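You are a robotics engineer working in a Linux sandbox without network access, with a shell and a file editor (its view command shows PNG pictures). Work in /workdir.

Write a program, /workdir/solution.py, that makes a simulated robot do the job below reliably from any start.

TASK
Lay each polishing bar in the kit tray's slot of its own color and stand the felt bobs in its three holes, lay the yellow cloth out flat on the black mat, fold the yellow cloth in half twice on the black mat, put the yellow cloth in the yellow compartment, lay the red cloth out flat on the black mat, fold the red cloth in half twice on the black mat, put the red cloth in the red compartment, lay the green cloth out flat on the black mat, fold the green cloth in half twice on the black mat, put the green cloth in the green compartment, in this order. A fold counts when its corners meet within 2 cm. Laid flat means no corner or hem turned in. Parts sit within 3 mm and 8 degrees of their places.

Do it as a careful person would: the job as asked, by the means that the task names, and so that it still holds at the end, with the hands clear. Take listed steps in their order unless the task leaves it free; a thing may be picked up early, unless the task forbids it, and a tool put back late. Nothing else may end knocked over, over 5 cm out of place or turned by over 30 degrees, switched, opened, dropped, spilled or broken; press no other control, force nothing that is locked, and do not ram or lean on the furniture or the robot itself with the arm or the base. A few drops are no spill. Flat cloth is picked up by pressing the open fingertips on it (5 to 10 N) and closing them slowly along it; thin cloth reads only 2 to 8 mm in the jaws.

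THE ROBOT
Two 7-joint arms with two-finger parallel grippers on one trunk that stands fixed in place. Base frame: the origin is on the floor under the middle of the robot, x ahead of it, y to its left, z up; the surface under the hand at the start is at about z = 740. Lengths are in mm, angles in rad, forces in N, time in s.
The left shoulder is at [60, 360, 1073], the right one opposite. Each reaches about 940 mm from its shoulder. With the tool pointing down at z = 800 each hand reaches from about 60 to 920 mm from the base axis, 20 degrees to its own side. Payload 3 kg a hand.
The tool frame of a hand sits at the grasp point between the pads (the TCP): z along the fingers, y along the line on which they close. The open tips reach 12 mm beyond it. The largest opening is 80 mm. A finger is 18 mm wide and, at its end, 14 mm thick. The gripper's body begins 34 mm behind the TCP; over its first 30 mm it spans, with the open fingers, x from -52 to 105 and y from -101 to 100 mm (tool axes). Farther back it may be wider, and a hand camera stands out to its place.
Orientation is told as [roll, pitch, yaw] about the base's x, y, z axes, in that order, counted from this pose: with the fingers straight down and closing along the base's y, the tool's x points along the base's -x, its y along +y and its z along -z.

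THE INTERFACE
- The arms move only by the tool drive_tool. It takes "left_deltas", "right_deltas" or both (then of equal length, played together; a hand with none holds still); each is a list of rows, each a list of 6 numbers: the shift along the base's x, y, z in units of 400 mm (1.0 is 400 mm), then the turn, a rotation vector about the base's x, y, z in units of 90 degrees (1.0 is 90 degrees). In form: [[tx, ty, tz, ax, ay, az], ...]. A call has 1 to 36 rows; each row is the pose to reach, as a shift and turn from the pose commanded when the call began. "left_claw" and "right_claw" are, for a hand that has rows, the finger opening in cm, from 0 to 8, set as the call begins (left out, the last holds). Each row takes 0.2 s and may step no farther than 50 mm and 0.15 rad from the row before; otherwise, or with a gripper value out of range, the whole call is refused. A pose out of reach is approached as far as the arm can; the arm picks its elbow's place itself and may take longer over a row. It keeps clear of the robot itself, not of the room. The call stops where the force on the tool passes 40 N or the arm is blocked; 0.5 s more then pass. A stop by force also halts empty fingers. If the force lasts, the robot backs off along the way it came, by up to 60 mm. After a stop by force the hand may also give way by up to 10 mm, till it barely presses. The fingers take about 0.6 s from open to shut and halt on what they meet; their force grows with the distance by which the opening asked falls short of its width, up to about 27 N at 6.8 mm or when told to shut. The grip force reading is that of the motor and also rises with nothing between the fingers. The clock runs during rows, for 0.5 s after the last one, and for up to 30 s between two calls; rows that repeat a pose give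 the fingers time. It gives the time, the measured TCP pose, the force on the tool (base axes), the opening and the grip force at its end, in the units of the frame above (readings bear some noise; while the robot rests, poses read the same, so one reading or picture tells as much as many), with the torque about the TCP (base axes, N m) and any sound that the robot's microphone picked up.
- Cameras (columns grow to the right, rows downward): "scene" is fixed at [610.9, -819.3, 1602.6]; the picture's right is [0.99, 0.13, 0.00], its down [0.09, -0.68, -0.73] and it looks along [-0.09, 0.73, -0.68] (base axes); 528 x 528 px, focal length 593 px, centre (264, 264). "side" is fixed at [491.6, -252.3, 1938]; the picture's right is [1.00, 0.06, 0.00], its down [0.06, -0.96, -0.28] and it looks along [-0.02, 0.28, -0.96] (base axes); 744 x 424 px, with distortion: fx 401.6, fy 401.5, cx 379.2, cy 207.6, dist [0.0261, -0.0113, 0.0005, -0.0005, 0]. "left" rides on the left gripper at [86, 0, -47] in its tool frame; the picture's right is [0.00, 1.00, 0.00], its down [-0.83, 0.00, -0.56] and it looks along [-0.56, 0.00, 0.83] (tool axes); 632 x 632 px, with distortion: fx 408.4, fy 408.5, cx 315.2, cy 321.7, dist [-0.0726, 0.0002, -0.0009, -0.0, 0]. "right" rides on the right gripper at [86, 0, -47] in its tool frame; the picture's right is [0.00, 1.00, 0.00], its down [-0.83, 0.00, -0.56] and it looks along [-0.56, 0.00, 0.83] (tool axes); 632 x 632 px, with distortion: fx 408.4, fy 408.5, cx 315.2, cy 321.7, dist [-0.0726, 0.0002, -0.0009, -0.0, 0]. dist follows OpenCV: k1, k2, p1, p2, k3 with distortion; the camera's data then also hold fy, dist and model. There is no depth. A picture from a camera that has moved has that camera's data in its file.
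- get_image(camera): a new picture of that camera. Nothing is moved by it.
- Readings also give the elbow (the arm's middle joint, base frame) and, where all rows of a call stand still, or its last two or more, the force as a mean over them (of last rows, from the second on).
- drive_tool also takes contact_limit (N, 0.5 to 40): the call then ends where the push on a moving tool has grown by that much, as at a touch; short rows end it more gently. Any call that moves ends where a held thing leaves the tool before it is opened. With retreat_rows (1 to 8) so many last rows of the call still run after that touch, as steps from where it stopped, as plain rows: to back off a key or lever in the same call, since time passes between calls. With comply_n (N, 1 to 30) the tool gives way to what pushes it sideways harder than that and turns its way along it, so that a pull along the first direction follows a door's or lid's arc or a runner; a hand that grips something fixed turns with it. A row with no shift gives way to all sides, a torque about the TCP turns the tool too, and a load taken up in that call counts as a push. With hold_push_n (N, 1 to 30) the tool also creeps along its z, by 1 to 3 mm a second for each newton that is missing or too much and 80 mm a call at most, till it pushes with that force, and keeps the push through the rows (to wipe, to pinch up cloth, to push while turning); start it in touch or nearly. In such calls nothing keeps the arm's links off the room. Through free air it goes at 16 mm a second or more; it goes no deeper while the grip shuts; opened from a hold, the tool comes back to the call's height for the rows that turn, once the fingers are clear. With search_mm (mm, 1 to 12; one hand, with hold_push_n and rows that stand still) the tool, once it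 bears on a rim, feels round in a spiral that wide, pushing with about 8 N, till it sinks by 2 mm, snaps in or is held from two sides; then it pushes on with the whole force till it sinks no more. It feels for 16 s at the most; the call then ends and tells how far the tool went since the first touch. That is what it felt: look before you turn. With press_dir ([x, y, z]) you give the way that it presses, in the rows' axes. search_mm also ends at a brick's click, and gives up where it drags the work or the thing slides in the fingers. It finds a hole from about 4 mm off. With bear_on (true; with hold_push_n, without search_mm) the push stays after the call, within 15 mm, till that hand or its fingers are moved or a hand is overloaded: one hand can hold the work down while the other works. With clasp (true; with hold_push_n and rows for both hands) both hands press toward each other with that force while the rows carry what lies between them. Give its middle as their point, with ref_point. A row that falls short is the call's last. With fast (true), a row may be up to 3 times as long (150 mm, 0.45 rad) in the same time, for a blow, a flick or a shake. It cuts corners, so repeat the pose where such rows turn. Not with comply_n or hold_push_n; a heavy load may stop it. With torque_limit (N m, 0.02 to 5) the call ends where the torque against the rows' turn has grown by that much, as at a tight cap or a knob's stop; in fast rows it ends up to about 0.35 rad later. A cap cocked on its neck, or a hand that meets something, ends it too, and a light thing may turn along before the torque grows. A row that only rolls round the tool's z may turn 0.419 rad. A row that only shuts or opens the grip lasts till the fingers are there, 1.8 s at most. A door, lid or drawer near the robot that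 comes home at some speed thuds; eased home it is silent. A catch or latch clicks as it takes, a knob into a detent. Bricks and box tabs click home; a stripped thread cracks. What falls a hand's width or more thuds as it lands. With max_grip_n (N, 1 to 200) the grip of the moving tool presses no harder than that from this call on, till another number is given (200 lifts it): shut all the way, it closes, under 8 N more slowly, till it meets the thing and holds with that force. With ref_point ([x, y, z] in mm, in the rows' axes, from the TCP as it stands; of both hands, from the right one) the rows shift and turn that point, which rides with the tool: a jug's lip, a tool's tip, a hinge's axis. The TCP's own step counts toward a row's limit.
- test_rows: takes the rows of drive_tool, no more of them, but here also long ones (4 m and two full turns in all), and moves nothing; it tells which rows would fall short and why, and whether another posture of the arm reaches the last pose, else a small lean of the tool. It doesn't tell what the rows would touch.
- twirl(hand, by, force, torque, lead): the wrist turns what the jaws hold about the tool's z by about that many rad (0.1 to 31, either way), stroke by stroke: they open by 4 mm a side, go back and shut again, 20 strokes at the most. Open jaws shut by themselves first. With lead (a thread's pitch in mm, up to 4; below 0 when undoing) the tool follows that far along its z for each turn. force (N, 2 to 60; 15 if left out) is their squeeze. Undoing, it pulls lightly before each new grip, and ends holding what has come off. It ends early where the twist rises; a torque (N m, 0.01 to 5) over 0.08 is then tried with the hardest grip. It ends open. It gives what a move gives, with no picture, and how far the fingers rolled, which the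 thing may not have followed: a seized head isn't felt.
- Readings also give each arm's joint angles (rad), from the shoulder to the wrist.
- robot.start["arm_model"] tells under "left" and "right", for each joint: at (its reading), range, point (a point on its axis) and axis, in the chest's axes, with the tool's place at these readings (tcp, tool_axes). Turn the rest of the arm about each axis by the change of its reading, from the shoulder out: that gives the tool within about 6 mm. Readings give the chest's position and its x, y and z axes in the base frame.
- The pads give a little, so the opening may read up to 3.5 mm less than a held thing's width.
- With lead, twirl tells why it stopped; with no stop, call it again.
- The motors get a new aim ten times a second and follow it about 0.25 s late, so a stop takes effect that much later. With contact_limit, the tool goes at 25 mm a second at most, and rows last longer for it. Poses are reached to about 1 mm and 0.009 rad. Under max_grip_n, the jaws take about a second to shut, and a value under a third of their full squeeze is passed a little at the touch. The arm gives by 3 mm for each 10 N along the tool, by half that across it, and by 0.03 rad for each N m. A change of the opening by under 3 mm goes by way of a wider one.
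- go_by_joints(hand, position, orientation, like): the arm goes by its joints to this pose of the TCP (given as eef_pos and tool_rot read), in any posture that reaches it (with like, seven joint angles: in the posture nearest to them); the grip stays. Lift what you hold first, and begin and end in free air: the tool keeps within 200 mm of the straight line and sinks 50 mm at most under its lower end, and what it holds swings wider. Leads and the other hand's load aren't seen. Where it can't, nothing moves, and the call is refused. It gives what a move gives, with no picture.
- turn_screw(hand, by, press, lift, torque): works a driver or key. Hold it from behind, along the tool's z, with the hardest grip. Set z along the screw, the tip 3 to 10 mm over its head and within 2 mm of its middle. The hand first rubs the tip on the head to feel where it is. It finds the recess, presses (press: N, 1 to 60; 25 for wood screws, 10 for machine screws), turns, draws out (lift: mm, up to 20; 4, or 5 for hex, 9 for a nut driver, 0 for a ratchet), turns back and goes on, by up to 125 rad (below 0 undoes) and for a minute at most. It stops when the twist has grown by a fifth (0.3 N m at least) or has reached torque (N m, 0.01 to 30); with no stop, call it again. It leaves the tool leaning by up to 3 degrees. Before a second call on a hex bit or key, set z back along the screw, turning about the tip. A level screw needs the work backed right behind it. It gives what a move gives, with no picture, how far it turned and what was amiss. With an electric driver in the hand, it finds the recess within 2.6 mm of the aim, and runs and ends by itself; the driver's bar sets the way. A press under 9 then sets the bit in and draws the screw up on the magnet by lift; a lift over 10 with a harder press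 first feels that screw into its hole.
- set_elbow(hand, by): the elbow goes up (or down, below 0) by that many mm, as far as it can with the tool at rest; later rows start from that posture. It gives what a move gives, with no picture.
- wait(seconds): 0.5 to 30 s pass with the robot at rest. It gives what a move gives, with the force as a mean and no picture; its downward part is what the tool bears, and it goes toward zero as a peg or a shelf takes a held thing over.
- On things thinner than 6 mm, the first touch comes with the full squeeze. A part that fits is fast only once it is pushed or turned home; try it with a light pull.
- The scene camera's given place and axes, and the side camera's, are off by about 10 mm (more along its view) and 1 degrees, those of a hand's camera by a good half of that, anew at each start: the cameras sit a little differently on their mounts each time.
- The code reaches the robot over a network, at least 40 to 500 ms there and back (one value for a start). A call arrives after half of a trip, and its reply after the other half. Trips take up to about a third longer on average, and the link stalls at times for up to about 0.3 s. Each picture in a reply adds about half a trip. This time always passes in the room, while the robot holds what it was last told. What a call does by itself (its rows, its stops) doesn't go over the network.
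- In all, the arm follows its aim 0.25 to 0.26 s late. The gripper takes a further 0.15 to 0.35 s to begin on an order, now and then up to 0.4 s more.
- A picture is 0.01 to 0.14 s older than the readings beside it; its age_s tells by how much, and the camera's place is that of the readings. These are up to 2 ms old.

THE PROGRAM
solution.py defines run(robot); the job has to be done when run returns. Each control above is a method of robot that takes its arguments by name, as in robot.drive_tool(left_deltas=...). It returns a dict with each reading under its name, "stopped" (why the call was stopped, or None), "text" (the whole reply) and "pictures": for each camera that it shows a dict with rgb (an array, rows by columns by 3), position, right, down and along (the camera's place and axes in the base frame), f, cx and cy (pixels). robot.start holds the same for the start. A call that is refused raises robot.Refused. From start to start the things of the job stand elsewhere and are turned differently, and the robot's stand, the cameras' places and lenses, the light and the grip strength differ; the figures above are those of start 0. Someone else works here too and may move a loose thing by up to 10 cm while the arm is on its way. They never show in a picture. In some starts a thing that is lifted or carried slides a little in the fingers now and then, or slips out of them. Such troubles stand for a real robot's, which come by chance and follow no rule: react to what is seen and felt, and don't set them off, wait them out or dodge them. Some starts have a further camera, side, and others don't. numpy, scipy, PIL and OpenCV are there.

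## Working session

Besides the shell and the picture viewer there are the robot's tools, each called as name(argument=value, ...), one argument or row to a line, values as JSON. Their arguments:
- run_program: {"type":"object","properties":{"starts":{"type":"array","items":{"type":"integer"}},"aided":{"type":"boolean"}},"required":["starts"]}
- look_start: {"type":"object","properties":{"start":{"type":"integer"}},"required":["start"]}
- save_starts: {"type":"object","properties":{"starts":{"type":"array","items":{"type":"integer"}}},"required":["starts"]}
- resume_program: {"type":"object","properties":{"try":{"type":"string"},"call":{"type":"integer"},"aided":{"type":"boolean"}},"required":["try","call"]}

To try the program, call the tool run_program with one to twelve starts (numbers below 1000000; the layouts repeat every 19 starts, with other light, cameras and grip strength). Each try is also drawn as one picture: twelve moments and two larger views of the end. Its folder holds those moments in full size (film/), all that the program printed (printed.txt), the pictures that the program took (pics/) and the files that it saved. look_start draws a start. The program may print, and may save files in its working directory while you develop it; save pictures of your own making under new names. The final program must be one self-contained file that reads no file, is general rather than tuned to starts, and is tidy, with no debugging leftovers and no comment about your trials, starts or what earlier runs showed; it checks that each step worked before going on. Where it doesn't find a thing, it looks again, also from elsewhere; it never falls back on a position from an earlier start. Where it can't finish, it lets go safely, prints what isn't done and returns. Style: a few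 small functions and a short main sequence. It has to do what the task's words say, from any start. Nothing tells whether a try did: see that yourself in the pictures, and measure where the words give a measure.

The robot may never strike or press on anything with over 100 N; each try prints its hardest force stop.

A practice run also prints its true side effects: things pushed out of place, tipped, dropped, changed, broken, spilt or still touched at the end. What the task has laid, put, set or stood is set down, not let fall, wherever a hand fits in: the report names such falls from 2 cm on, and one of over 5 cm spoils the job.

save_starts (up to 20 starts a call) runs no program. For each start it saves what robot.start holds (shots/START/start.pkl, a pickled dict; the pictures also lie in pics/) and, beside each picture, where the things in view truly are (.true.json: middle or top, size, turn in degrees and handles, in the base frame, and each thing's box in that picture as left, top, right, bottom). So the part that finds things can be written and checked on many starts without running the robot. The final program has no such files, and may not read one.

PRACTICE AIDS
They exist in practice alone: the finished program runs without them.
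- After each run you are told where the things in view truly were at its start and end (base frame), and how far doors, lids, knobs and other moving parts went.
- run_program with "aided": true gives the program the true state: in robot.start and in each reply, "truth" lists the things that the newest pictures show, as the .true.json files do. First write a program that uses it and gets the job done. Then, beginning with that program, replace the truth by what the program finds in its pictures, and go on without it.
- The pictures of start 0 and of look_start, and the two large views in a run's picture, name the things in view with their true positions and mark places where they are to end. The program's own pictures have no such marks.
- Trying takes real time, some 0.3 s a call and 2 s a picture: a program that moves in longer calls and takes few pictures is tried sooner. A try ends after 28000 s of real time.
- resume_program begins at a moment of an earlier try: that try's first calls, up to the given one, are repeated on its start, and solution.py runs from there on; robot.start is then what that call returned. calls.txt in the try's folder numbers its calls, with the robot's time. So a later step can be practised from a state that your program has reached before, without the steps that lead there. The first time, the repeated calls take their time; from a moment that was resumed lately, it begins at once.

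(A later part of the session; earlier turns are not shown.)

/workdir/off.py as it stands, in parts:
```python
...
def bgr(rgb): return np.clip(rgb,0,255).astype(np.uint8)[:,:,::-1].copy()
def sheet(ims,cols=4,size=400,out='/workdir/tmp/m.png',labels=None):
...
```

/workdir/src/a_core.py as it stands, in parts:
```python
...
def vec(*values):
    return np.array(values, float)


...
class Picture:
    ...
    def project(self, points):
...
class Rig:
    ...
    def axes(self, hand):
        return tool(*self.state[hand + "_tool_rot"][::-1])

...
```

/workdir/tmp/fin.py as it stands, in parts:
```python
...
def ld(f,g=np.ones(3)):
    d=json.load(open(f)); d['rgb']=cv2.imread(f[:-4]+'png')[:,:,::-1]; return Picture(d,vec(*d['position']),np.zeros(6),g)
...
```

View /workdir/tmp/m.png

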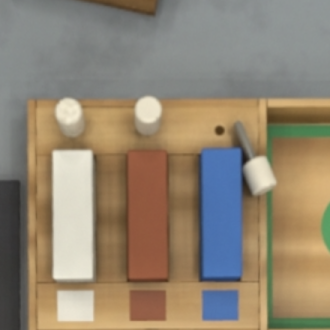

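run_program(
  starts=[86,87,88,89,90,91,92,93,94,95,96,97],
)

```text
start 86: the program ran to its end; ended at 2202 s after 1254 calls; force stops 0; side effects: none; picture: runs/034_start86/film.png
truly, at the start (base frame, mm): felt bob middle [737.0, -75.0, 772.0], turned -103.0 degrees; felt bob middle [729.0, -114.0, 772.0], turned -103.0 degrees; felt bob middle [720.0, -153.0, 772.0], turned -103.0 degrees; white polishing bar middle [720.0, 54.0, 752.0], turned -89.0 degrees; brown polishing bar middle [700.0, 5.0, 752.0], turned -94.0 degrees; blue polishing bar middle [698.0, 123.0, 752.0], turned -72.0 degrees; yellow cloth middle [430.0, 384.0, 755.0]; black mat top [480.0, 130.0, 743.0], turned -90.0 degrees; yellow compartment top [427.0, -122.0, 746.0], turned -90.0 degrees; red cloth middle [602.0, 380.0, 753.0]; red compartment top [427.0, -288.0, 746.0], turned -90.0 degrees; green cloth middle [716.0, 236.0, 755.0]; green compartment top [593.0, -288.0, 746.0], turned -90.0 degrees; polishing kit tray middle [510.0, -205.0, 757.0], turned -90.0 degrees; narrow drilled block middle [729.0, -114.0, 751.0], turned -103.0 degrees; red poppet middle [560.0, -489.0, 765.0], turned -90.0 degrees
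truly, at the end (base frame, mm): felt bob middle [657.0, -71.0, 780.0], turned -104.0 degrees; felt bob middle [658.0, -123.0, 780.0], turned -143.0 degrees; felt bob middle [657.0, -175.0, 780.0], turned -143.0 degrees; white polishing bar middle [595.0, -70.0, 775.0], turned -90.0 degrees; brown polishing bar middle [595.0, -122.0, 775.0], turned -90.0 degrees; blue polishing bar middle [595.0, -174.0, 775.0], turned -90.0 degrees; yellow cloth middle [426.0, -126.0, 751.0]; black mat top [480.0, 130.0, 743.0], turned -90.0 degrees; yellow compartment top [428.0, -122.0, 746.0], turned -90.0 degrees; red cloth middle [424.0, -291.0, 750.0]; red compartment top [428.0, -288.0, 746.0], turned -90.0 degrees; green cloth middle [590.0, -291.0, 751.0]; green compartment top [594.0, -288.0, 746.0], turned -90.0 degrees; red poppet middle [560.0, -489.0, 765.0], turned -90.0 degrees; hose tail middle [560.0, -545.0, 776.0], turned -90.0 degrees; cream impeller middle [467.0, -550.0, 746.0], turned -68.0 degrees
laying the brown bar: done
laying the white bar: done
laying the blue bar: done
standing bob 1: done
standing bob 2: done
standing bob 3: done
packing the yellow cloth: the hem is too short for both hands
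packing the yellow cloth: the first fold is not neat
packing the yellow cloth: the cloth does not lie flat
packing the yellow cloth: done
packing the red cloth: done
packing the green cloth: the corners are 23 mm apart
packing the green cloth: done
the kit is packed

start 87: the program ran to its end; ended at 4321 s after 1942 calls; force stops 6, the hardest at 40 N; side effects: none; picture: runs/034_start87/film.png
truly, at the start (base frame, mm): felt bob middle [727.0, -145.0, 772.0], turned -94.0 degrees; felt bob middle [724.0, -184.0, 772.0], turned -94.0 degrees; felt bob middle [721.0, -224.0, 772.0], turned -94.0 degrees; white polishing bar middle [723.0, 64.0, 752.0], turned -84.0 degrees; brown polishing bar middle [712.0, 13.0, 752.0], turned -88.0 degrees; blue polishing bar middle [713.0, 138.0, 752.0], turned -93.0 degrees; yellow cloth middle [429.0, 384.0, 755.0]; black mat top [480.0, 130.0, 743.0], turned -90.0 degrees; yellow compartment top [427.0, -122.0, 746.0], turned -90.0 degrees; red cloth middle [602.0, 380.0, 753.0]; red compartment top [427.0, -288.0, 746.0], turned -90.0 degrees; green cloth middle [716.0, 237.0, 755.0]; green compartment top [593.0, -288.0, 746.0], turned -90.0 degrees; polishing kit tray middle [510.0, -205.0, 757.0], turned -90.0 degrees; narrow drilled block middle [724.0, -184.0, 751.0], turned -94.0 degrees
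truly, at the end (base frame, mm): felt bob middle [660.0, -67.0, 780.0], turned -95.0 degrees; felt bob middle [659.0, -120.0, 780.0], turned -131.0 degrees; felt bob middle [661.0, -172.0, 780.0], turned -133.0 degrees; white polishing bar middle [597.0, -68.0, 775.0], turned -90.0 degrees; brown polishing bar middle [597.0, -120.0, 775.0], turned -89.0 degrees; blue polishing bar middle [598.0, -171.0, 775.0], turned -90.0 degrees; yellow cloth middle [429.0, -123.0, 751.0]; black mat top [480.0, 130.0, 743.0], turned -90.0 degrees; yellow compartment top [431.0, -120.0, 746.0], turned -90.0 degrees; red cloth middle [427.0, -286.0, 751.0]; red compartment top [432.0, -286.0, 746.0], turned -90.0 degrees; green cloth middle [593.0, -287.0, 751.0]; green compartment top [598.0, -285.0, 746.0], turned -90.0 degrees; red poppet middle [560.0, -489.0, 765.0], turned -90.0 degrees; hose tail middle [560.0, -545.0, 776.0], turned -90.0 degrees; cream impeller middle [467.0, -550.0, 746.0], turned -68.0 degrees
laying the brown bar: done
laying the white bar: done
laying the blue bar: done
standing bob 1: done
standing bob 2: done
standing bob 3: done
packing the yellow cloth: the corners are 27 mm apart
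packing the yellow cloth: the second fold is not neat
packing the yellow cloth: done
packing the red cloth: the second fold is not neat
packing the red cloth: stopped in row 9 (left hand): the held thing left the tool; the commanded pose is now the measured one
packing the red cloth: the cloth does not lie flat
packing the red cloth: the first fold is not neat
packing the red cloth: the cloth does not lie flat
packing the red cloth: the cloth does not lie flat
packing the red cloth: the first fold is not neat
packing the red cloth: the cloth does not lie flat
packing the red cloth: done
packing the green cloth: done
the kit is packed

start 88: the program ran to its end; ended at 1946 s after 1085 calls; force stops 5, the hardest at 40 N; side effects: none; picture: runs/034_start88/film.png
truly, at the start (base frame, mm): felt bob middle [799.0, -73.0, 772.0], turned -102.0 degrees; felt bob middle [790.0, -112.0, 772.0], turned -102.0 degrees; felt bob middle [782.0, -151.0, 772.0], turned -102.0 degrees; white polishing bar middle [727.0, 52.0, 752.0], turned -78.0 degrees; brown polishing bar middle [706.0, -3.0, 752.0], turned -92.0 degrees; blue polishing bar middle [695.0, 126.0, 752.0], turned -87.0 degrees; yellow cloth middle [429.0, 384.0, 755.0]; black mat top [480.0, 130.0, 743.0], turned -90.0 degrees; yellow compartment top [427.0, -122.0, 746.0], turned -90.0 degrees; red cloth middle [602.0, 380.0, 753.0]; red compartment top [427.0, -288.0, 746.0], turned -90.0 degrees; green cloth middle [716.0, 237.0, 755.0]; green compartment top [593.0, -288.0, 746.0], turned -90.0 degrees; polishing kit tray middle [510.0, -205.0, 757.0], turned -90.0 degrees; narrow drilled block middle [790.0, -112.0, 751.0], turned -102.0 degrees
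truly, at the end (base frame, mm): felt bob middle [657.0, -71.0, 780.0], turned -99.0 degrees; felt bob middle [657.0, -123.0, 780.0], turned -124.0 degrees; felt bob middle [657.0, -175.0, 780.0], turned -142.0 degrees; white polishing bar middle [594.0, -71.0, 775.0], turned -91.0 degrees; brown polishing bar middle [594.0, -123.0, 775.0], turned -90.0 degrees; blue polishing bar middle [594.0, -174.0, 775.0], turned -90.0 degrees; yellow cloth middle [415.0, -128.0, 751.0]; black mat top [480.0, 130.0, 743.0], turned -90.0 degrees; yellow compartment top [428.0, -122.0, 746.0], turned -90.0 degrees; red cloth middle [424.0, -290.0, 751.0]; red compartment top [428.0, -288.0, 746.0], turned -90.0 degrees; green cloth middle [593.0, -285.0, 750.0]; green compartment top [594.0, -289.0, 746.0], turned -90.0 degrees; red poppet middle [560.0, -489.0, 765.0], turned -90.0 degrees; hose tail middle [560.0, -545.0, 776.0], turned -90.0 degrees; cream impeller middle [467.0, -550.0, 746.0], turned -68.0 degrees
laying the brown bar: done
laying the white bar: done
laying the blue bar: done
standing bob 1: done
standing bob 2: done
standing bob 3: done
packing the yellow cloth: the first fold is not neat
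packing the yellow cloth: done
packing the red cloth: the first fold is not neat
packing the red cloth: the cloth does not lie flat
packing the red cloth: done
packing the green cloth: done
the kit is packed

start 89: the program ran to its end; ended at 1353 s after 735 calls; force stops 2, the hardest at 40 N; side effects: none; picture: runs/034_start89/film.png
truly, at the start (base frame, mm): felt bob middle [749.0, -66.0, 772.0], turned -93.0 degrees; felt bob middle [747.0, -106.0, 772.0], turned -93.0 degrees; felt bob middle [745.0, -146.0, 772.0], turned -93.0 degrees; white polishing bar middle [729.0, 57.0, 752.0], turned -81.0 degrees; brown polishing bar middle [690.0, -2.0, 752.0], turned -92.0 degrees; blue polishing bar middle [732.0, 120.0, 752.0], turned -99.0 degrees; yellow cloth middle [429.0, 384.0, 755.0]; black mat top [480.0, 130.0, 743.0], turned -90.0 degrees; yellow compartment top [427.0, -122.0, 746.0], turned -90.0 degrees; red cloth middle [602.0, 380.0, 753.0]; red compartment top [427.0, -288.0, 746.0], turned -90.0 degrees; green cloth middle [716.0, 237.0, 755.0]; green compartment top [593.0, -288.0, 746.0], turned -90.0 degrees; polishing kit tray middle [510.0, -205.0, 757.0], turned -90.0 degrees; narrow drilled block middle [747.0, -106.0, 751.0], turned -93.0 degrees
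truly, at the end (base frame, mm): felt bob middle [660.0, -70.0, 780.0], turned -93.0 degrees; felt bob middle [661.0, -122.0, 780.0], turned -131.0 degrees; felt bob middle [660.0, -175.0, 780.0], turned -131.0 degrees; white polishing bar middle [598.0, -70.0, 775.0], turned -90.0 degrees; brown polishing bar middle [597.0, -123.0, 775.0], turned -91.0 degrees; blue polishing bar middle [597.0, -174.0, 775.0], turned -90.0 degrees; yellow cloth middle [428.0, -123.0, 750.0]; black mat top [480.0, 130.0, 743.0], turned -90.0 degrees; yellow compartment top [431.0, -122.0, 746.0], turned -90.0 degrees; red cloth middle [429.0, -295.0, 751.0]; red compartment top [431.0, -288.0, 746.0], turned -90.0 degrees; green cloth middle [594.0, -290.0, 751.0]; green compartment top [597.0, -288.0, 746.0], turned -90.0 degrees; red poppet middle [560.0, -489.0, 765.0], turned -90.0 degrees; hose tail middle [560.0, -545.0, 776.0], turned -90.0 degrees; cream impeller middle [467.0, -550.0, 746.0], turned -68.0 degrees
laying the brown bar: done
laying the white bar: done
laying the blue bar: done
standing bob 1: done
standing bob 2: done
standing bob 3: done
packing the yellow cloth: done
packing the red cloth: done
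packing the green cloth: done
the kit is packed

start 90: the program ran to its end; ended at 2986 s after 1739 calls; force stops 1, the hardest at 40 N; side effects: none; picture: runs/034_start90/film.png
truly, at the start (base frame, mm): felt bob middle [775.0, -22.0, 772.0], turned -89.0 degrees; felt bob middle [776.0, -62.0, 772.0], turned -89.0 degrees; felt bob middle [777.0, -102.0, 772.0], turned -89.0 degrees; white polishing bar middle [723.0, 61.0, 752.0], turned -80.0 degrees; brown polishing bar middle [677.0, 2.0, 752.0], turned -95.0 degrees; blue polishing bar middle [727.0, 135.0, 752.0], turned -92.0 degrees; yellow cloth middle [429.0, 384.0, 755.0]; black mat top [480.0, 130.0, 743.0], turned -90.0 degrees; yellow compartment top [427.0, -122.0, 746.0], turned -90.0 degrees; red cloth middle [602.0, 380.0, 753.0]; red compartment top [427.0, -288.0, 746.0], turned -90.0 degrees; green cloth middle [716.0, 237.0, 755.0]; green compartment top [593.0, -288.0, 746.0], turned -90.0 degrees; polishing kit tray middle [510.0, -205.0, 757.0], turned -90.0 degrees; narrow drilled block middle [776.0, -62.0, 751.0], turned -89.0 degrees; red poppet middle [560.0, -489.0, 765.0], turned -90.0 degrees
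truly, at the end (base frame, mm): felt bob middle [656.0, -174.0, 780.0], turned -51.0 degrees; felt bob middle [656.0, -121.0, 780.0], turned -50.0 degrees; felt bob middle [657.0, -70.0, 780.0], turned -89.0 degrees; white polishing bar middle [594.0, -70.0, 775.0], turned -90.0 degrees; brown polishing bar middle [593.0, -121.0, 775.0], turned -91.0 degrees; blue polishing bar middle [594.0, -173.0, 775.0], turned -90.0 degrees; yellow cloth middle [427.0, -120.0, 753.0]; black mat top [480.0, 130.0, 743.0], turned -90.0 degrees; yellow compartment top [427.0, -121.0, 746.0], turned -90.0 degrees; red cloth middle [430.0, -296.0, 751.0]; red compartment top [427.0, -287.0, 746.0], turned -90.0 degrees; green cloth middle [598.0, -286.0, 752.0]; green compartment top [593.0, -287.0, 746.0], turned -90.0 degrees; red poppet middle [560.0, -489.0, 765.0], turned -90.0 degrees; hose tail middle [560.0, -545.0, 776.0], turned -90.0 degrees; cream impeller middle [467.0, -550.0, 746.0], turned -68.0 degrees
laying the brown bar: done
laying the white bar: done
laying the blue bar: done
standing bob 1: done
standing bob 2: done
standing bob 3: done
packing the yellow cloth: the first fold is not neat
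packing the yellow cloth: the first fold is not neat
packing the yellow cloth: the fingers missed the cloth
packing the yellow cloth: the cloth does not lie flat
packing the yellow cloth: done
packing the red cloth: the corners are 23 mm apart
packing the red cloth: done
packing the green cloth: the fingers missed the cloth
packing the green cloth: stopped in row 16 (left hand): the held thing left the tool; the commanded pose is now the measured one
packing the green cloth: a corner is turned in
packing the green cloth: the cloth does not lie flat
packing the green cloth: the cloth does not lie neatly in its compartment
packing the green cloth: done
the kit is packed

start 91: the program ran to its end; ended at 3261 s after 1761 calls; force stops 39, the hardest at 40 N; side effects: none; picture: runs/034_start91/film.png
truly, at the start (base frame, mm): felt bob middle [712.0, -91.0, 772.0], turned -108.0 degrees; felt bob middle [700.0, -129.0, 772.0], turned -108.0 degrees; felt bob middle [688.0, -167.0, 772.0], turned -108.0 degrees; white polishing bar middle [676.0, 103.0, 752.0], turned -84.0 degrees; brown polishing bar middle [640.0, 48.0, 752.0], turned -92.0 degrees; blue polishing bar middle [694.0, 154.0, 752.0], turned -88.0 degrees; yellow cloth middle [380.0, 434.0, 755.0]; black mat top [430.0, 180.0, 743.0], turned -90.0 degrees; yellow compartment top [377.0, -72.0, 746.0], turned -90.0 degrees; red cloth middle [552.0, 430.0, 753.0]; red compartment top [377.0, -238.0, 746.0], turned -90.0 degrees; green cloth middle [666.0, 286.0, 755.0]; green compartment top [543.0, -238.0, 746.0], turned -90.0 degrees; polishing kit tray middle [460.0, -155.0, 757.0], turned -90.0 degrees; narrow drilled block middle [700.0, -129.0, 751.0], turned -108.0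 degrees
truly, at the end (base frame, mm): felt bob middle [609.0, -18.0, 780.0], turned -106.0 degrees; felt bob middle [609.0, -71.0, 780.0], turned -148.0 degrees; felt bob middle [609.0, -123.0, 780.0], turned -150.0 degrees; white polishing bar middle [546.0, -19.0, 775.0], turned -90.0 degrees; brown polishing bar middle [546.0, -71.0, 775.0], turned -89.0 degrees; blue polishing bar middle [547.0, -123.0, 775.0], turned -90.0 degrees; yellow cloth middle [376.0, -73.0, 750.0]; black mat top [430.0, 180.0, 743.0], turned -90.0 degrees; yellow compartment top [380.0, -72.0, 746.0], turned -90.0 degrees; red cloth middle [384.0, -240.0, 750.0]; red compartment top [381.0, -238.0, 746.0], turned -90.0 degrees; green cloth middle [544.0, -239.0, 750.0]; green compartment top [547.0, -237.0, 746.0], turned -90.0 degrees; red poppet middle [510.0, -439.0, 765.0], turned -90.0 degrees; hose tail middle [510.0, -495.0, 776.0], turned -90.0 degrees; small drilled block middle [510.0, -465.0, 751.0], turned -90.0 degrees
laying the brown bar: done
laying the white bar: done
laying the blue bar: done
standing bob 1: done
standing bob 2: done
standing bob 3: done
packing the yellow cloth: done
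packing the red cloth: stopped in row 13 (right hand): the held thing left the tool; the commanded pose is now the measured one
packing the red cloth: the fingers missed the lower layer
packing the red cloth: the first fold is not neat
packing the red cloth: a corner is turned in
packing the red cloth: the corners are 20 mm apart
packing the red cloth: the first fold is not neat
packing the red cloth: a corner is turned in
packing the red cloth: the cloth does not lie flat
packing the red cloth: done
packing the green cloth: done
the kit is packed

start 92: the program ran to its end; ended at 328 s after 242 calls; force stops 0; side effects: none; picture: runs/034_start92/film.png
truly, at the start (base frame, mm): felt bob middle [784.0, -5.0, 772.0], turned -86.0 degrees; felt bob middle [786.0, -45.0, 772.0], turned -86.0 degrees; felt bob middle [789.0, -85.0, 772.0], turned -86.0 degrees; white polishing bar middle [729.0, 58.0, 752.0], turned -76.0 degrees; brown polishing bar middle [686.0, 1.0, 752.0], turned -91.0 degrees; blue polishing bar middle [695.0, 145.0, 752.0], turned -90.0 degrees; yellow cloth middle [429.0, 384.0, 755.0]; black mat top [480.0, 130.0, 743.0], turned -90.0 degrees; yellow compartment top [427.0, -122.0, 746.0], turned -90.0 degrees; red cloth middle [602.0, 380.0, 753.0]; red compartment top [427.0, -288.0, 746.0], turned -90.0 degrees; green cloth middle [716.0, 237.0, 755.0]; green compartment top [593.0, -288.0, 746.0], turned -90.0 degrees; polishing kit tray middle [510.0, -205.0, 757.0], turned -90.0 degrees; narrow drilled block middle [786.0, -45.0, 751.0], turned -86.0 degrees
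truly, at the end (base frame, mm): felt bob middle [784.0, -5.0, 772.0], turned -86.0 degrees; felt bob middle [786.0, -45.0, 772.0], turned -86.0 degrees; felt bob middle [789.0, -85.0, 772.0], turned -86.0 degrees; white polishing bar middle [596.0, -70.0, 775.0], turned -90.0 degrees; brown polishing bar middle [594.0, -122.0, 775.0], turned -90.0 degrees; blue polishing bar middle [629.0, -16.0, 755.0], turned -91.0 degrees; yellow cloth middle [429.0, 384.0, 755.0]; black mat top [480.0, 130.0, 743.0], turned -90.0 degrees; yellow compartment top [429.0, -122.0, 746.0], turned -90.0 degrees; red cloth middle [602.0, 380.0, 753.0]; red compartment top [428.0, -288.0, 746.0], turned -90.0 degrees; green cloth middle [716.0, 237.0, 755.0]; green compartment top [594.0, -289.0, 746.0], turned -90.0 degrees; red poppet middle [560.0, -489.0, 765.0], turned -90.0 degrees; hose tail middle [560.0, -545.0, 776.0], turned -90.0 degrees; cream impeller middle [467.0, -550.0, 746.0], turned -68.0 degrees
laying the brown bar: done
laying the white bar: done
laying the blue bar: stopped in row 14 (left hand): the held thing left the tool; the commanded pose is now the measured one
laying the blue bar: the fingers missed the bar
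laying the blue bar: the fingers missed the bar
laying the blue bar: the fingers missed the bar
laying the blue bar: the fingers missed the bar
laying the blue bar: the fingers missed the bar
not done: laying the blue bar, standing bob 1, standing bob 2, standing bob 3, packing the yellow cloth, packing the red cloth, packing the green cloth

start 93: the program ran to its end; ended at 3530 s after 1895 calls; force stops 2, the hardest at 81 N; side effects: none; picture: runs/034_start93/film.png
truly, at the start (base frame, mm): felt bob middle [811.0, -42.0, 772.0], turned -106.0 degrees; felt bob middle [800.0, -80.0, 772.0], turned -106.0 degrees; felt bob middle [789.0, -119.0, 772.0], turned -106.0 degrees; white polishing bar middle [784.0, 115.0, 752.0], turned -91.0 degrees; brown polishing bar middle [789.0, 52.0, 752.0], turned -88.0 degrees; blue polishing bar middle [764.0, 173.0, 752.0], turned -109.0 degrees; yellow cloth middle [479.0, 434.0, 755.0]; black mat top [530.0, 180.0, 743.0], turned -90.0 degrees; yellow compartment top [477.0, -72.0, 746.0], turned -90.0 degrees; red cloth middle [652.0, 430.0, 753.0]; red compartment top [477.0, -238.0, 746.0], turned -90.0 degrees; green cloth middle [766.0, 287.0, 755.0]; green compartment top [643.0, -238.0, 746.0], turned -90.0 degrees; polishing kit tray middle [560.0, -155.0, 757.0], turned -90.0 degrees; narrow drilled block middle [800.0, -80.0, 751.0], turned -106.0 degrees; red poppet middle [610.0, -439.0, 765.0], turned -90.0 degrees
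truly, at the end (base frame, mm): felt bob middle [709.0, -19.0, 780.0], turned -106.0 degrees; felt bob middle [708.0, -72.0, 780.0], turned -147.0 degrees; felt bob middle [708.0, -124.0, 780.0], turned -146.0 degrees; white polishing bar middle [646.0, -20.0, 775.0], turned -90.0 degrees; brown polishing bar middle [646.0, -72.0, 775.0], turned -90.0 degrees; blue polishing bar middle [645.0, -124.0, 775.0], turned -91.0 degrees; yellow cloth middle [488.0, -73.0, 752.0]; black mat top [530.0, 180.0, 743.0], turned -90.0 degrees; yellow compartment top [479.0, -71.0, 746.0], turned -90.0 degrees; red cloth middle [479.0, -235.0, 750.0]; red compartment top [479.0, -237.0, 746.0], turned -90.0 degrees; green cloth middle [643.0, -242.0, 751.0]; green compartment top [645.0, -238.0, 746.0], turned -90.0 degrees; cream impeller middle [435.0, -500.0, 746.0], turned -76.0 degrees; cream impeller middle [517.0, -500.0, 746.0], turned -68.0 degrees; red poppet middle [610.0, -439.0, 765.0], turned -90.0 degrees
laying the brown bar: done
laying the white bar: done
laying the blue bar: done
standing bob 1: done
standing bob 2: done
standing bob 3: done
packing the yellow cloth: the corners are 23 mm apart
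packing the yellow cloth: stopped in row 2 (right hand): the force on the tool passed its limit at 40 N (the readings are from after the stop); the commanded pose is now the measured one
packing the yellow cloth: done
packing the red cloth: stopped in row 9 (left hand): the force on the tool passed its limit at 81 N (the readings are from after the stop); the commanded pose is now the measured one
packing the red cloth: no cloth hangs from the hand
packing the red cloth: the cloth does not lie flat
packing the red cloth: the second fold is not neat
packing the red cloth: the corners are 18 mm apart
packing the red cloth: done
packing the green cloth: the cloth does not lie flat
packing the green cloth: a corner is turned in
packing the green cloth: a corner is turned in
packing the green cloth: done
the kit is packed

start 94: the program ran to its end; ended at 1640 s after 911 calls; force stops 5, the hardest at 40 N; side effects: none; picture: runs/034_start94/film.png
truly, at the start (base frame, mm): felt bob middle [761.0, -108.0, 772.0], turned -74.0 degrees; felt bob middle [772.0, -147.0, 772.0], turned -74.0 degrees; felt bob middle [782.0, -185.0, 772.0], turned -74.0 degrees; white polishing bar middle [728.0, 70.0, 752.0], turned -94.0 degrees; brown polishing bar middle [706.0, 8.0, 752.0], turned -95.0 degrees; blue polishing bar middle [696.0, 130.0, 752.0], turned -95.0 degrees; yellow cloth middle [430.0, 384.0, 755.0]; black mat top [480.0, 130.0, 743.0], turned -90.0 degrees; yellow compartment top [427.0, -122.0, 746.0], turned -90.0 degrees; red cloth middle [602.0, 380.0, 753.0]; red compartment top [427.0, -288.0, 746.0], turned -90.0 degrees; green cloth middle [716.0, 236.0, 755.0]; green compartment top [593.0, -288.0, 746.0], turned -90.0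 degrees; cream impeller middle [385.0, -550.0, 746.0], turned -76.0 degrees; cream impeller middle [467.0, -550.0, 746.0], turned -68.0 degrees; hose tail middle [560.0, -545.0, 776.0], turned -90.0 degrees
truly, at the end (base frame, mm): felt bob middle [658.0, -173.0, 780.0], turned -35.0 degrees; felt bob middle [658.0, -121.0, 780.0], turned -34.0 degrees; felt bob middle [659.0, -70.0, 780.0], turned -75.0 degrees; white polishing bar middle [595.0, -68.0, 775.0], turned -90.0 degrees; brown polishing bar middle [596.0, -121.0, 775.0], turned -90.0 degrees; blue polishing bar middle [595.0, -172.0, 775.0], turned -91.0 degrees; yellow cloth middle [426.0, -122.0, 751.0]; black mat top [480.0, 130.0, 743.0], turned -90.0 degrees; yellow compartment top [429.0, -119.0, 746.0], turned -91.0 degrees; red cloth middle [425.0, -282.0, 749.0]; red compartment top [427.0, -285.0, 746.0], turned -91.0 degrees; green cloth middle [590.0, -288.0, 750.0]; green compartment top [593.0, -287.0, 746.0], turned -91.0 degrees; red poppet middle [560.0, -489.0, 765.0], turned -90.0 degrees; hose tail middle [560.0, -545.0, 776.0], turned -90.0 degrees; cream impeller middle [467.0, -550.0, 746.0], turned -68.0 degrees
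laying the brown bar: done
laying the white bar: done
laying the blue bar: done
standing bob 1: done
standing bob 2: done
standing bob 3: done
packing the yellow cloth: the second fold is not neat
packing the yellow cloth: done
packing the red cloth: done
packing the green cloth: done
the kit is packed

start 95: the program ran to its end; ended at 1382 s after 797 calls; force stops 5, the hardest at 40 N; side effects: none; picture: runs/034_start95/film.png
truly, at the start (base frame, mm): felt bob middle [728.0, -94.0, 772.0], turned -62.0 degrees; felt bob middle [747.0, -129.0, 772.0], turned -62.0 degrees; felt bob middle [766.0, -165.0, 772.0], turned -62.0 degrees; white polishing bar middle [732.0, 62.0, 752.0], turned -96.0 degrees; brown polishing bar middle [690.0, 1.0, 752.0], turned -97.0 degrees; blue polishing bar middle [714.0, 140.0, 752.0], turned -94.0 degrees; yellow cloth middle [430.0, 384.0, 755.0]; black mat top [480.0, 130.0, 743.0], turned -90.0 degrees; yellow compartment top [427.0, -122.0, 746.0], turned -90.0 degrees; red cloth middle [602.0, 380.0, 753.0]; red compartment top [427.0, -288.0, 746.0], turned -90.0 degrees; green cloth middle [716.0, 236.0, 755.0]; green compartment top [593.0, -288.0, 746.0], turned -90.0 degrees; cream impeller middle [385.0, -550.0, 746.0], turned -76.0 degrees; cream impeller middle [467.0, -550.0, 746.0], turned -68.0 degrees; hose tail middle [560.0, -545.0, 776.0], turned -90.0 degrees
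truly, at the end (base frame, mm): felt bob middle [662.0, -175.0, 780.0], turned -43.0 degrees; felt bob middle [662.0, -123.0, 780.0], turned -45.0 degrees; felt bob middle [662.0, -71.0, 780.0], turned -58.0 degrees; white polishing bar middle [600.0, -71.0, 775.0], turned -90.0 degrees; brown polishing bar middle [599.0, -123.0, 775.0], turned -90.0 degrees; blue polishing bar middle [598.0, -174.0, 775.0], turned -91.0 degrees; yellow cloth middle [431.0, -124.0, 751.0]; black mat top [480.0, 130.0, 743.0], turned -90.0 degrees; yellow compartment top [433.0, -122.0, 746.0], turned -90.0 degrees; red cloth middle [429.0, -286.0, 751.0]; red compartment top [432.0, -288.0, 746.0], turned -90.0 degrees; green cloth middle [596.0, -291.0, 751.0]; green compartment top [598.0, -289.0, 746.0], turned -90.0 degrees; red poppet middle [560.0, -489.0, 765.0], turned -90.0 degrees; hose tail middle [560.0, -545.0, 776.0], turned -90.0 degrees; cream impeller middle [467.0, -550.0, 746.0], turned -68.0 degrees
laying the brown bar: done
laying the white bar: done
laying the blue bar: done
standing bob 1: done
standing bob 2: done
standing bob 3: done
packing the yellow cloth: done
packing the red cloth: done
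packing the green cloth: done
the kit is packed

start 96: the program ran to its end; ended at 1887 s after 1087 calls; force stops 4, the hardest at 40 N; side effects: none; picture: runs/034_start96/film.png
truly, at the start (base frame, mm): felt bob middle [761.0, -102.0, 772.0], turned -120.0 degrees; felt bob middle [741.0, -137.0, 772.0], turned -120.0 degrees; felt bob middle [721.0, -172.0, 772.0], turned -120.0 degrees; white polishing bar middle [714.0, 56.0, 752.0], turned -87.0 degrees; brown polishing bar middle [690.0, -2.0, 752.0], turned -92.0 degrees; blue polishing bar middle [722.0, 137.0, 752.0], turned -81.0 degrees; yellow cloth middle [429.0, 384.0, 755.0]; black mat top [480.0, 130.0, 743.0], turned -90.0 degrees; yellow compartment top [427.0, -122.0, 746.0], turned -90.0 degrees; red cloth middle [602.0, 380.0, 753.0]; red compartment top [427.0, -288.0, 746.0], turned -90.0 degrees; green cloth middle [716.0, 237.0, 755.0]; green compartment top [593.0, -288.0, 746.0], turned -90.0 degrees; polishing kit tray middle [510.0, -205.0, 757.0], turned -90.0 degrees; narrow drilled block middle [741.0, -137.0, 751.0], turned -120.0 degrees; red poppet middle [560.0, -489.0, 765.0], turned -90.0 degrees
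truly, at the end (base frame, mm): felt bob middle [658.0, -67.0, 780.0], turned -120.0 degrees; felt bob middle [658.0, -119.0, 780.0], turned -140.0 degrees; felt bob middle [658.0, -171.0, 780.0], turned -140.0 degrees; white polishing bar middle [596.0, -67.0, 775.0], turned -90.0 degrees; brown polishing bar middle [596.0, -119.0, 775.0], turned -90.0 degrees; blue polishing bar middle [595.0, -171.0, 775.0], turned -90.0 degrees; yellow cloth middle [426.0, -120.0, 751.0]; black mat top [480.0, 130.0, 743.0], turned -90.0 degrees; yellow compartment top [429.0, -119.0, 746.0], turned -90.0 degrees; red cloth middle [425.0, -285.0, 751.0]; red compartment top [429.0, -285.0, 746.0], turned -90.0 degrees; green cloth middle [591.0, -287.0, 751.0]; green compartment top [595.0, -285.0, 746.0], turned -90.0 degrees; red poppet middle [560.0, -489.0, 765.0], turned -90.0 degrees; hose tail middle [560.0, -545.0, 776.0], turned -90.0 degrees; cream impeller middle [467.0, -550.0, 746.0], turned -68.0 degrees
laying the brown bar: stopped in row 3 (left hand): the held thing left the tool; the commanded pose is now the measured one
laying the brown bar: done
laying the white bar: done
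laying the blue bar: done
standing bob 1: done
standing bob 2: done
standing bob 3: done
packing the yellow cloth: done
packing the red cloth: the cloth does not lie flat
packing the red cloth: done
packing the green cloth: the fingers missed the cloth
packing the green cloth: the fingers missed the lower layer
packing the green cloth: done
the kit is packed

start 97: the program ran to its end; ended at 1779 s after 843 calls; force stops 1, the hardest at 40 N; side effects: none; picture: runs/034_start97/film.png
truly, at the start (base frame, mm): felt bob middle [797.0, 0.0, 772.0], turned -66.0 degrees; felt bob middle [813.0, -36.0, 772.0], turned -66.0 degrees; felt bob middle [830.0, -73.0, 772.0], turned -66.0 degrees; white polishing bar middle [690.0, 58.0, 752.0], turned -87.0 degrees; brown polishing bar middle [701.0, 1.0, 752.0], turned -83.0 degrees; blue polishing bar middle [735.0, 131.0, 752.0], turned -77.0 degrees; yellow cloth middle [429.0, 384.0, 755.0]; black mat top [480.0, 130.0, 743.0], turned -90.0 degrees; yellow compartment top [427.0, -122.0, 746.0], turned -90.0 degrees; red cloth middle [602.0, 380.0, 753.0]; red compartment top [427.0, -288.0, 746.0], turned -90.0 degrees; green cloth middle [716.0, 237.0, 755.0]; green compartment top [593.0, -288.0, 746.0], turned -90.0 degrees; cream impeller middle [385.0, -550.0, 746.0], turned -76.0 degrees; cream impeller middle [467.0, -550.0, 746.0], turned -68.0 degrees; cream impeller middle [385.0, -635.0, 746.0], turned -90.0 degrees
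truly, at the end (base frame, mm): felt bob middle [657.0, -173.0, 780.0], turned -47.0 degrees; felt bob middle [657.0, -121.0, 780.0], turned -66.0 degrees; felt bob middle [657.0, -70.0, 780.0], turned -66.0 degrees; white polishing bar middle [595.0, -69.0, 775.0], turned -90.0 degrees; brown polishing bar middle [595.0, -121.0, 775.0], turned -90.0 degrees; blue polishing bar middle [595.0, -172.0, 775.0], turned -90.0 degrees; yellow cloth middle [427.0, -122.0, 750.0]; black mat top [480.0, 130.0, 743.0], turned -90.0 degrees; yellow compartment top [428.0, -121.0, 746.0], turned -90.0 degrees; red cloth middle [425.0, -289.0, 750.0]; red compartment top [428.0, -287.0, 746.0], turned -90.0 degrees; green cloth middle [590.0, -289.0, 751.0]; green compartment top [594.0, -287.0, 746.0], turned -90.0 degrees; red poppet middle [560.0, -489.0, 765.0], turned -90.0 degrees; hose tail middle [560.0, -545.0, 776.0], turned -90.0 degrees; cream impeller middle [467.0, -550.0, 746.0], turned -68.0 degrees
laying the brown bar: done
laying the white bar: done
laying the blue bar: done
standing bob 1: done
standing bob 2: done
standing bob 3: done
packing the yellow cloth: done
packing the red cloth: done
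packing the green cloth: the fingers missed the cloth
packing the green cloth: done
the kit is packed
```

```bash
cd /workdir; cat > tmp/x.py <<'E'
import sys; sys.path.insert(0,'tmp')
from fin import *
ims=[];lab=[]
F=sorted(glob.glob('runs/034_start92/pics/*_left.json'))
for f in F[-15:-12]+F[-1:]:
    p=ld(f); u,v=p.project(vec(629,-16,767)).astype(int); ims.append(bgr(p.rgb[max(v-90,0):v+90,max(u-90,0):u+90])); lab.append(f[-13:-5])
sheet(ims,4,330,labels=lab)
E
./py tmp/x.py; grep -n -i 'stop' runs/034_start93/calls.txt | cut -c1-160 | tail -8; grep -v 'drive_tool$\|get_image$' runs/034_start93/calls.txt | cut -c1-100 | head -20; ls runs/034_start93/pics | grep png | sort -n | sed 's/_left.png/l/;s/_right.png/r/' | tr '\n' ' '
(for m in 1 2; do ./py tmp/fin.py 034 $m 190; done >/dev/null 2>&1 &) ; (for m in 3 0 e; do ./py tmp/fin.py 034 $m 190; done >/dev/null 2>&1 &)
```

```text
330 599.7 s go_by_joints
494 905.2 s go_by_joints
633 1177.5 s go_by_joints
772 1407.8 s go_by_joints
784 1428.9 s go_by_joints
1052 1953.7 s go_by_joints
1060 1965.8 s go_by_joints
1186 2212.7 s go_by_joints
1382 2579.0 s go_by_joints
1436 2658.5 s go_by_joints
1643 3055.4 s go_by_joints
1830 3439.1 s go_by_joints
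1895 3530.3 s go_by_joints
000l 000r 000_scene.png 000_side.png 004l 006l 009l 011l 014l 018r 020r 023r 025r 029l 032l 034l 044l 058l 060l 062l 065l 075l 087l 089l 091l 094l 103l 115l 119r 121r 123r 125r 135r 146r 148r 150r 153r 155r 157r 166r 177r 179r 182r 184r 186r 188r 197r 208r 211l 223r 225r 227r 236l 238l 240l 251l 268r 286r 298r 315r 327r 344r 346r 355r 358l 368r 378r 386r 388r 411r 413r 421l 423l 425l 427l 429l 432r 444l 446l 448l 456r 459r 461r 469l 471l 473l 481r 484r 486r 494l 496l 498l 509l 532r 556l 566r 568r 570r 578l 581l 583l 593l 609r 633r 644r 661r 663r 672r 674l 684r 693r 702r 704r 726r 728r 730r 732r 734r 736r 739r 741r 744l 754r 756r 758r 765r 767r 769r 778l 780l 782l 790r 792r 794r 804l 807l 809l 811l 820r 822r 824r 836l 848l 858r 860r 863r 872l 882r 884r 886r 894l 896l 898l 909l 924r 940r 952r 968r 979r 986l 997r 999r 1001r 1009l 1011l 1013l 1023l 1039r 1055r 1066r 1083r 1085r 1094r 1096l 1113r 1122r 1130l 1141r 1143r 1145r 1153l 1155l 1157l 1167l 1182r 1199r 1210r 1226r 1228r 1237r 1239l 1249r 1259r 1267r 1269r 1291r 1293r 1300l 1302l 1304l 1306l 1308l 1310l 1312l 1314l 1317r 1329l 1331l 1333l 1341r 1343r 1345r 1352r 1354r 1356r 1366l 1381r 1398r 1409r 1425r 1427r 1436r 1438l 1448r 1458r 1466r 1468r 1490r 1492r 1494r 1496r 1498r 1500r 1502r 1504r 1506r 1508r 1512l 1522r 1524r 1526r 1534l 1536l 1538l 1549l 1564r 1571l 1581r 1583r 1585r 1593l 1595l 1597l 1604l 1606l 1608l 1618l 1634r 1650r 1661r 1668l 1678r 1680r 1682r 1690l 1692l 1694l 1705l 1722r 1738r 1749r 1765r 1777r 1784l 1794r 1796r 1798r 1806l 1808l 1810l 1820l 1835r 1851r 1863r 1879r 1881r 1890r 1892l 1902r 1911r 1919r 1921r 1946r 1948r 1950r 1952r 1954r 1956r 1958r 1960r 1962r 1965r 1967r 1969r 
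```

View /workdir/tmp/m.png

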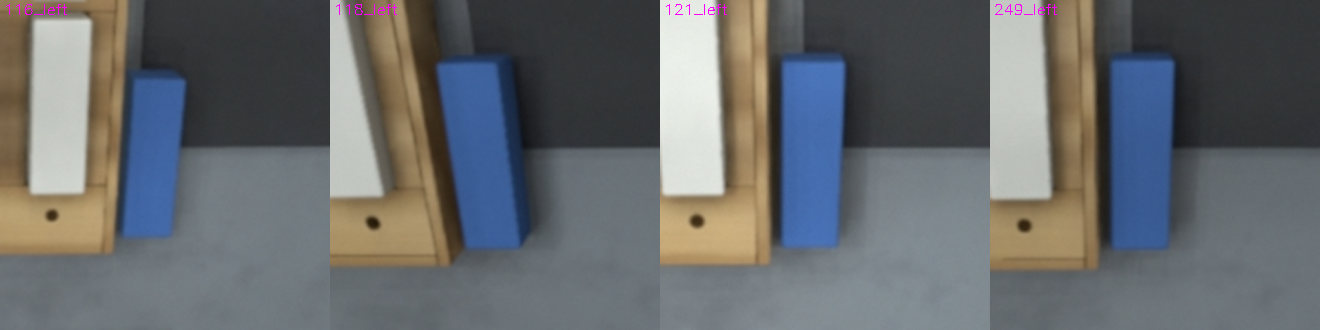

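```bash
cd /workdir; sed -n 712,790p runs/034_start93/calls.txt | awk '{printf "%s:%s%s ", $1,$2,substr($4,1,2)}'; echo; cat > tmp/x.py <<'E'
import sys; sys.path.insert(0,'tmp')
from fin import *
ims=[];lab=[]
for n in '744l 754r 756r 758r 765r 767r 769r 778l 780l 782l 790r 792r 794r 804l 807l 809l 811l 820r'.split():
    f=f'runs/034_start93/pics/{n[:3]}_{"left" if n[3]=="l" else "right"}.json'; p=ld(f); ims.append(bgr(p.rgb)); lab.append(n); print(n,p.eye.round(),p.axes[:,2].round(2),p.axes[:,0].round(2))
sheet(ims,6,280,labels=lab)
E
./py tmp/x.py; grep -h -E 'limit at ([5-9][0-9]|4[5-9]|[0-9]{3}) N' runs/0[123]*/log.txt | grep '^t' | cut -c1-210 | tail -20
```

```text
712:1305.1dr 713:1309.6dr 714:1311.2dr 715:1313.9dr 716:1315.5dr 717:1315.6ge 718:1317.8dr 719:1318.0ge 720:1319.7dr 721:1319.8ge 722:1321.8dr 723:1323.3dr 724:1324.8dr 725:1328.7dr 726:1330.5dr 727:1333.2dr 728:1334.2dr 729:1334.4ge 730:1336.6dr 731:1336.7ge 732:1338.4dr 733:1338.5ge 734:1340.6dr 735:1342.0dr 736:1343.7dr 737:1347.5dr 738:1350.0dr 739:1354.9dr 740:1356.1dr 741:1358.0dr 742:1360.3dr 743:1360.4ge 744:1365.1dr 745:1366.2dr 746:1366.3ge 747:1368.5dr 748:1368.7ge 749:1370.2dr 750:1370.4ge 751:1372.4dr 752:1373.8dr 753:1375.3dr 754:1379.2dr 755:1380.6dr 756:1383.1dr 757:1384.7dr 758:1384.8ge 759:1387.2dr 760:1387.4ge 761:1389.1dr 762:1389.3ge 763:1391.2dr 764:1392.7dr 765:1394.2dr 766:1397.7dr 767:1398.8dr 768:1400.8dr 769:1402.1dr 770:1403.9dr 771:1405.6dr 772:1407.8go 773:1409.8dr 774:1409.9ge 775:1411.6dr 776:1414.0dr 777:1414.9dr 778:1416.1dr 779:1419.7dr 780:1420.6dr 781:1421.9dr 782:1422.7dr 783:1425.8dr 784:1428.9go 785:1432.9dr 786:1433.1ge 787:1435.9dr 788:1437.1dr 789:1438.4dr 790:1439.9dr 
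744l [ 500.  380. 1113.] [ 0.32 -0.   -0.95] [-0.  1. -0.]
754r [ 666. -198.  929.] [-0.44  0.9  -0.  ] [-0.9  -0.44 -0.  ]
756r [ 382. -219.  928.] [0.3  0.95 0.  ] [-0.95  0.3  -0.  ]
758r [ 526. -232.  931.] [-0.07  1.   -0.01] [-1.   -0.07  0.  ]
765r [ 665. -198.  930.] [-0.44  0.9  -0.01] [-0.9  -0.44  0.  ]
767r [ 380. -218.  930.] [ 0.3   0.95 -0.  ] [-0.95  0.3   0.  ]
769r [ 525. -236.  926.] [-0.07  1.    0.  ] [-1.   -0.07  0.  ]
778l [664. 500. 929.] [-0.44 -0.9  -0.  ] [ 0.9  -0.44  0.  ]
780l [378. 520. 927.] [ 0.3  -0.96  0.  ] [0.96 0.3  0.  ]
782l [522. 536. 930.] [-0.07 -1.   -0.01] [ 1.   -0.07  0.  ]
790r [ 664. -199.  929.] [-0.44  0.9  -0.  ] [-0.9  -0.44  0.  ]
792r [ 382. -221.  928.] [ 0.3   0.95 -0.  ] [-0.95  0.3   0.  ]
794r [ 522. -236.  932.] [-0.07  1.   -0.  ] [-1.   -0.07  0.  ]
804l [ 529.  297. 1124.] [-0.   -0.29 -0.96] [ 1. -0. -0.]
807l [662. 498. 927.] [-0.44 -0.9  -0.  ] [ 0.9  -0.44 -0.  ]
809l [382. 519. 928.] [ 0.3  -0.95 -0.  ] [0.95 0.3  0.  ]
811l [520. 536. 927.] [-0.07 -1.   -0.  ] [ 1.   -0.07  0.  ]
820r [ 664. -198.  927.] [-0.44  0.9  -0.  ] [-0.9  -0.44 -0.  ]
t280 spread/pinch n7 l[434.9,146.1,767.8] F[0,1,0] w40.5 g0 r[589.2,-7.6,785.3] F[1,0,2] w45.2 g0 stopped in row 7 (right hand): the force on the tool passed its limit at 49 N (the readings are from
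t320 spread/pinch n7 l[433.6,146.5,768.3] F[1,-1,0] w39.9 g0 r[590.0,3.5,785.3] F[-4,1,4] w40.7 g1 stopped in row 7 (right hand): the force on the tool passed its limit at 52 N (the readings are from
t786 put_away/clamp_crease n1 r[505.9,149.6,763.8] F[0,1,1] w48.6 g2 T[-3,6] stopped in row 1 (right hand): the force on the tool passed its limit at 51 N (the readings are from
t666 put_away/clamp_crease n1 r[506.1,140.8,764.0] F[0,1,1] w44.0 g0 T[0,1] stopped in row 1 (right hand): the force on the tool passed its limit at 48 N (the readings are from
t716 put_away/clamp_crease n1 r[471.5,147.3,763.7] F[-4,-1,8] w49.0 g0 T[18,-4] stopped in row 1 (right hand): the force on the tool passed its limit at 48 N (the readings are from
t839 take_diagonal/catch/lowest_tip n11 l[541.2,327.3,786.2] F[-1,0,5] w80.0 g0 stopped in row 11 (left hand): the force on the tool passed its limit at 69 N (the readings are from
```

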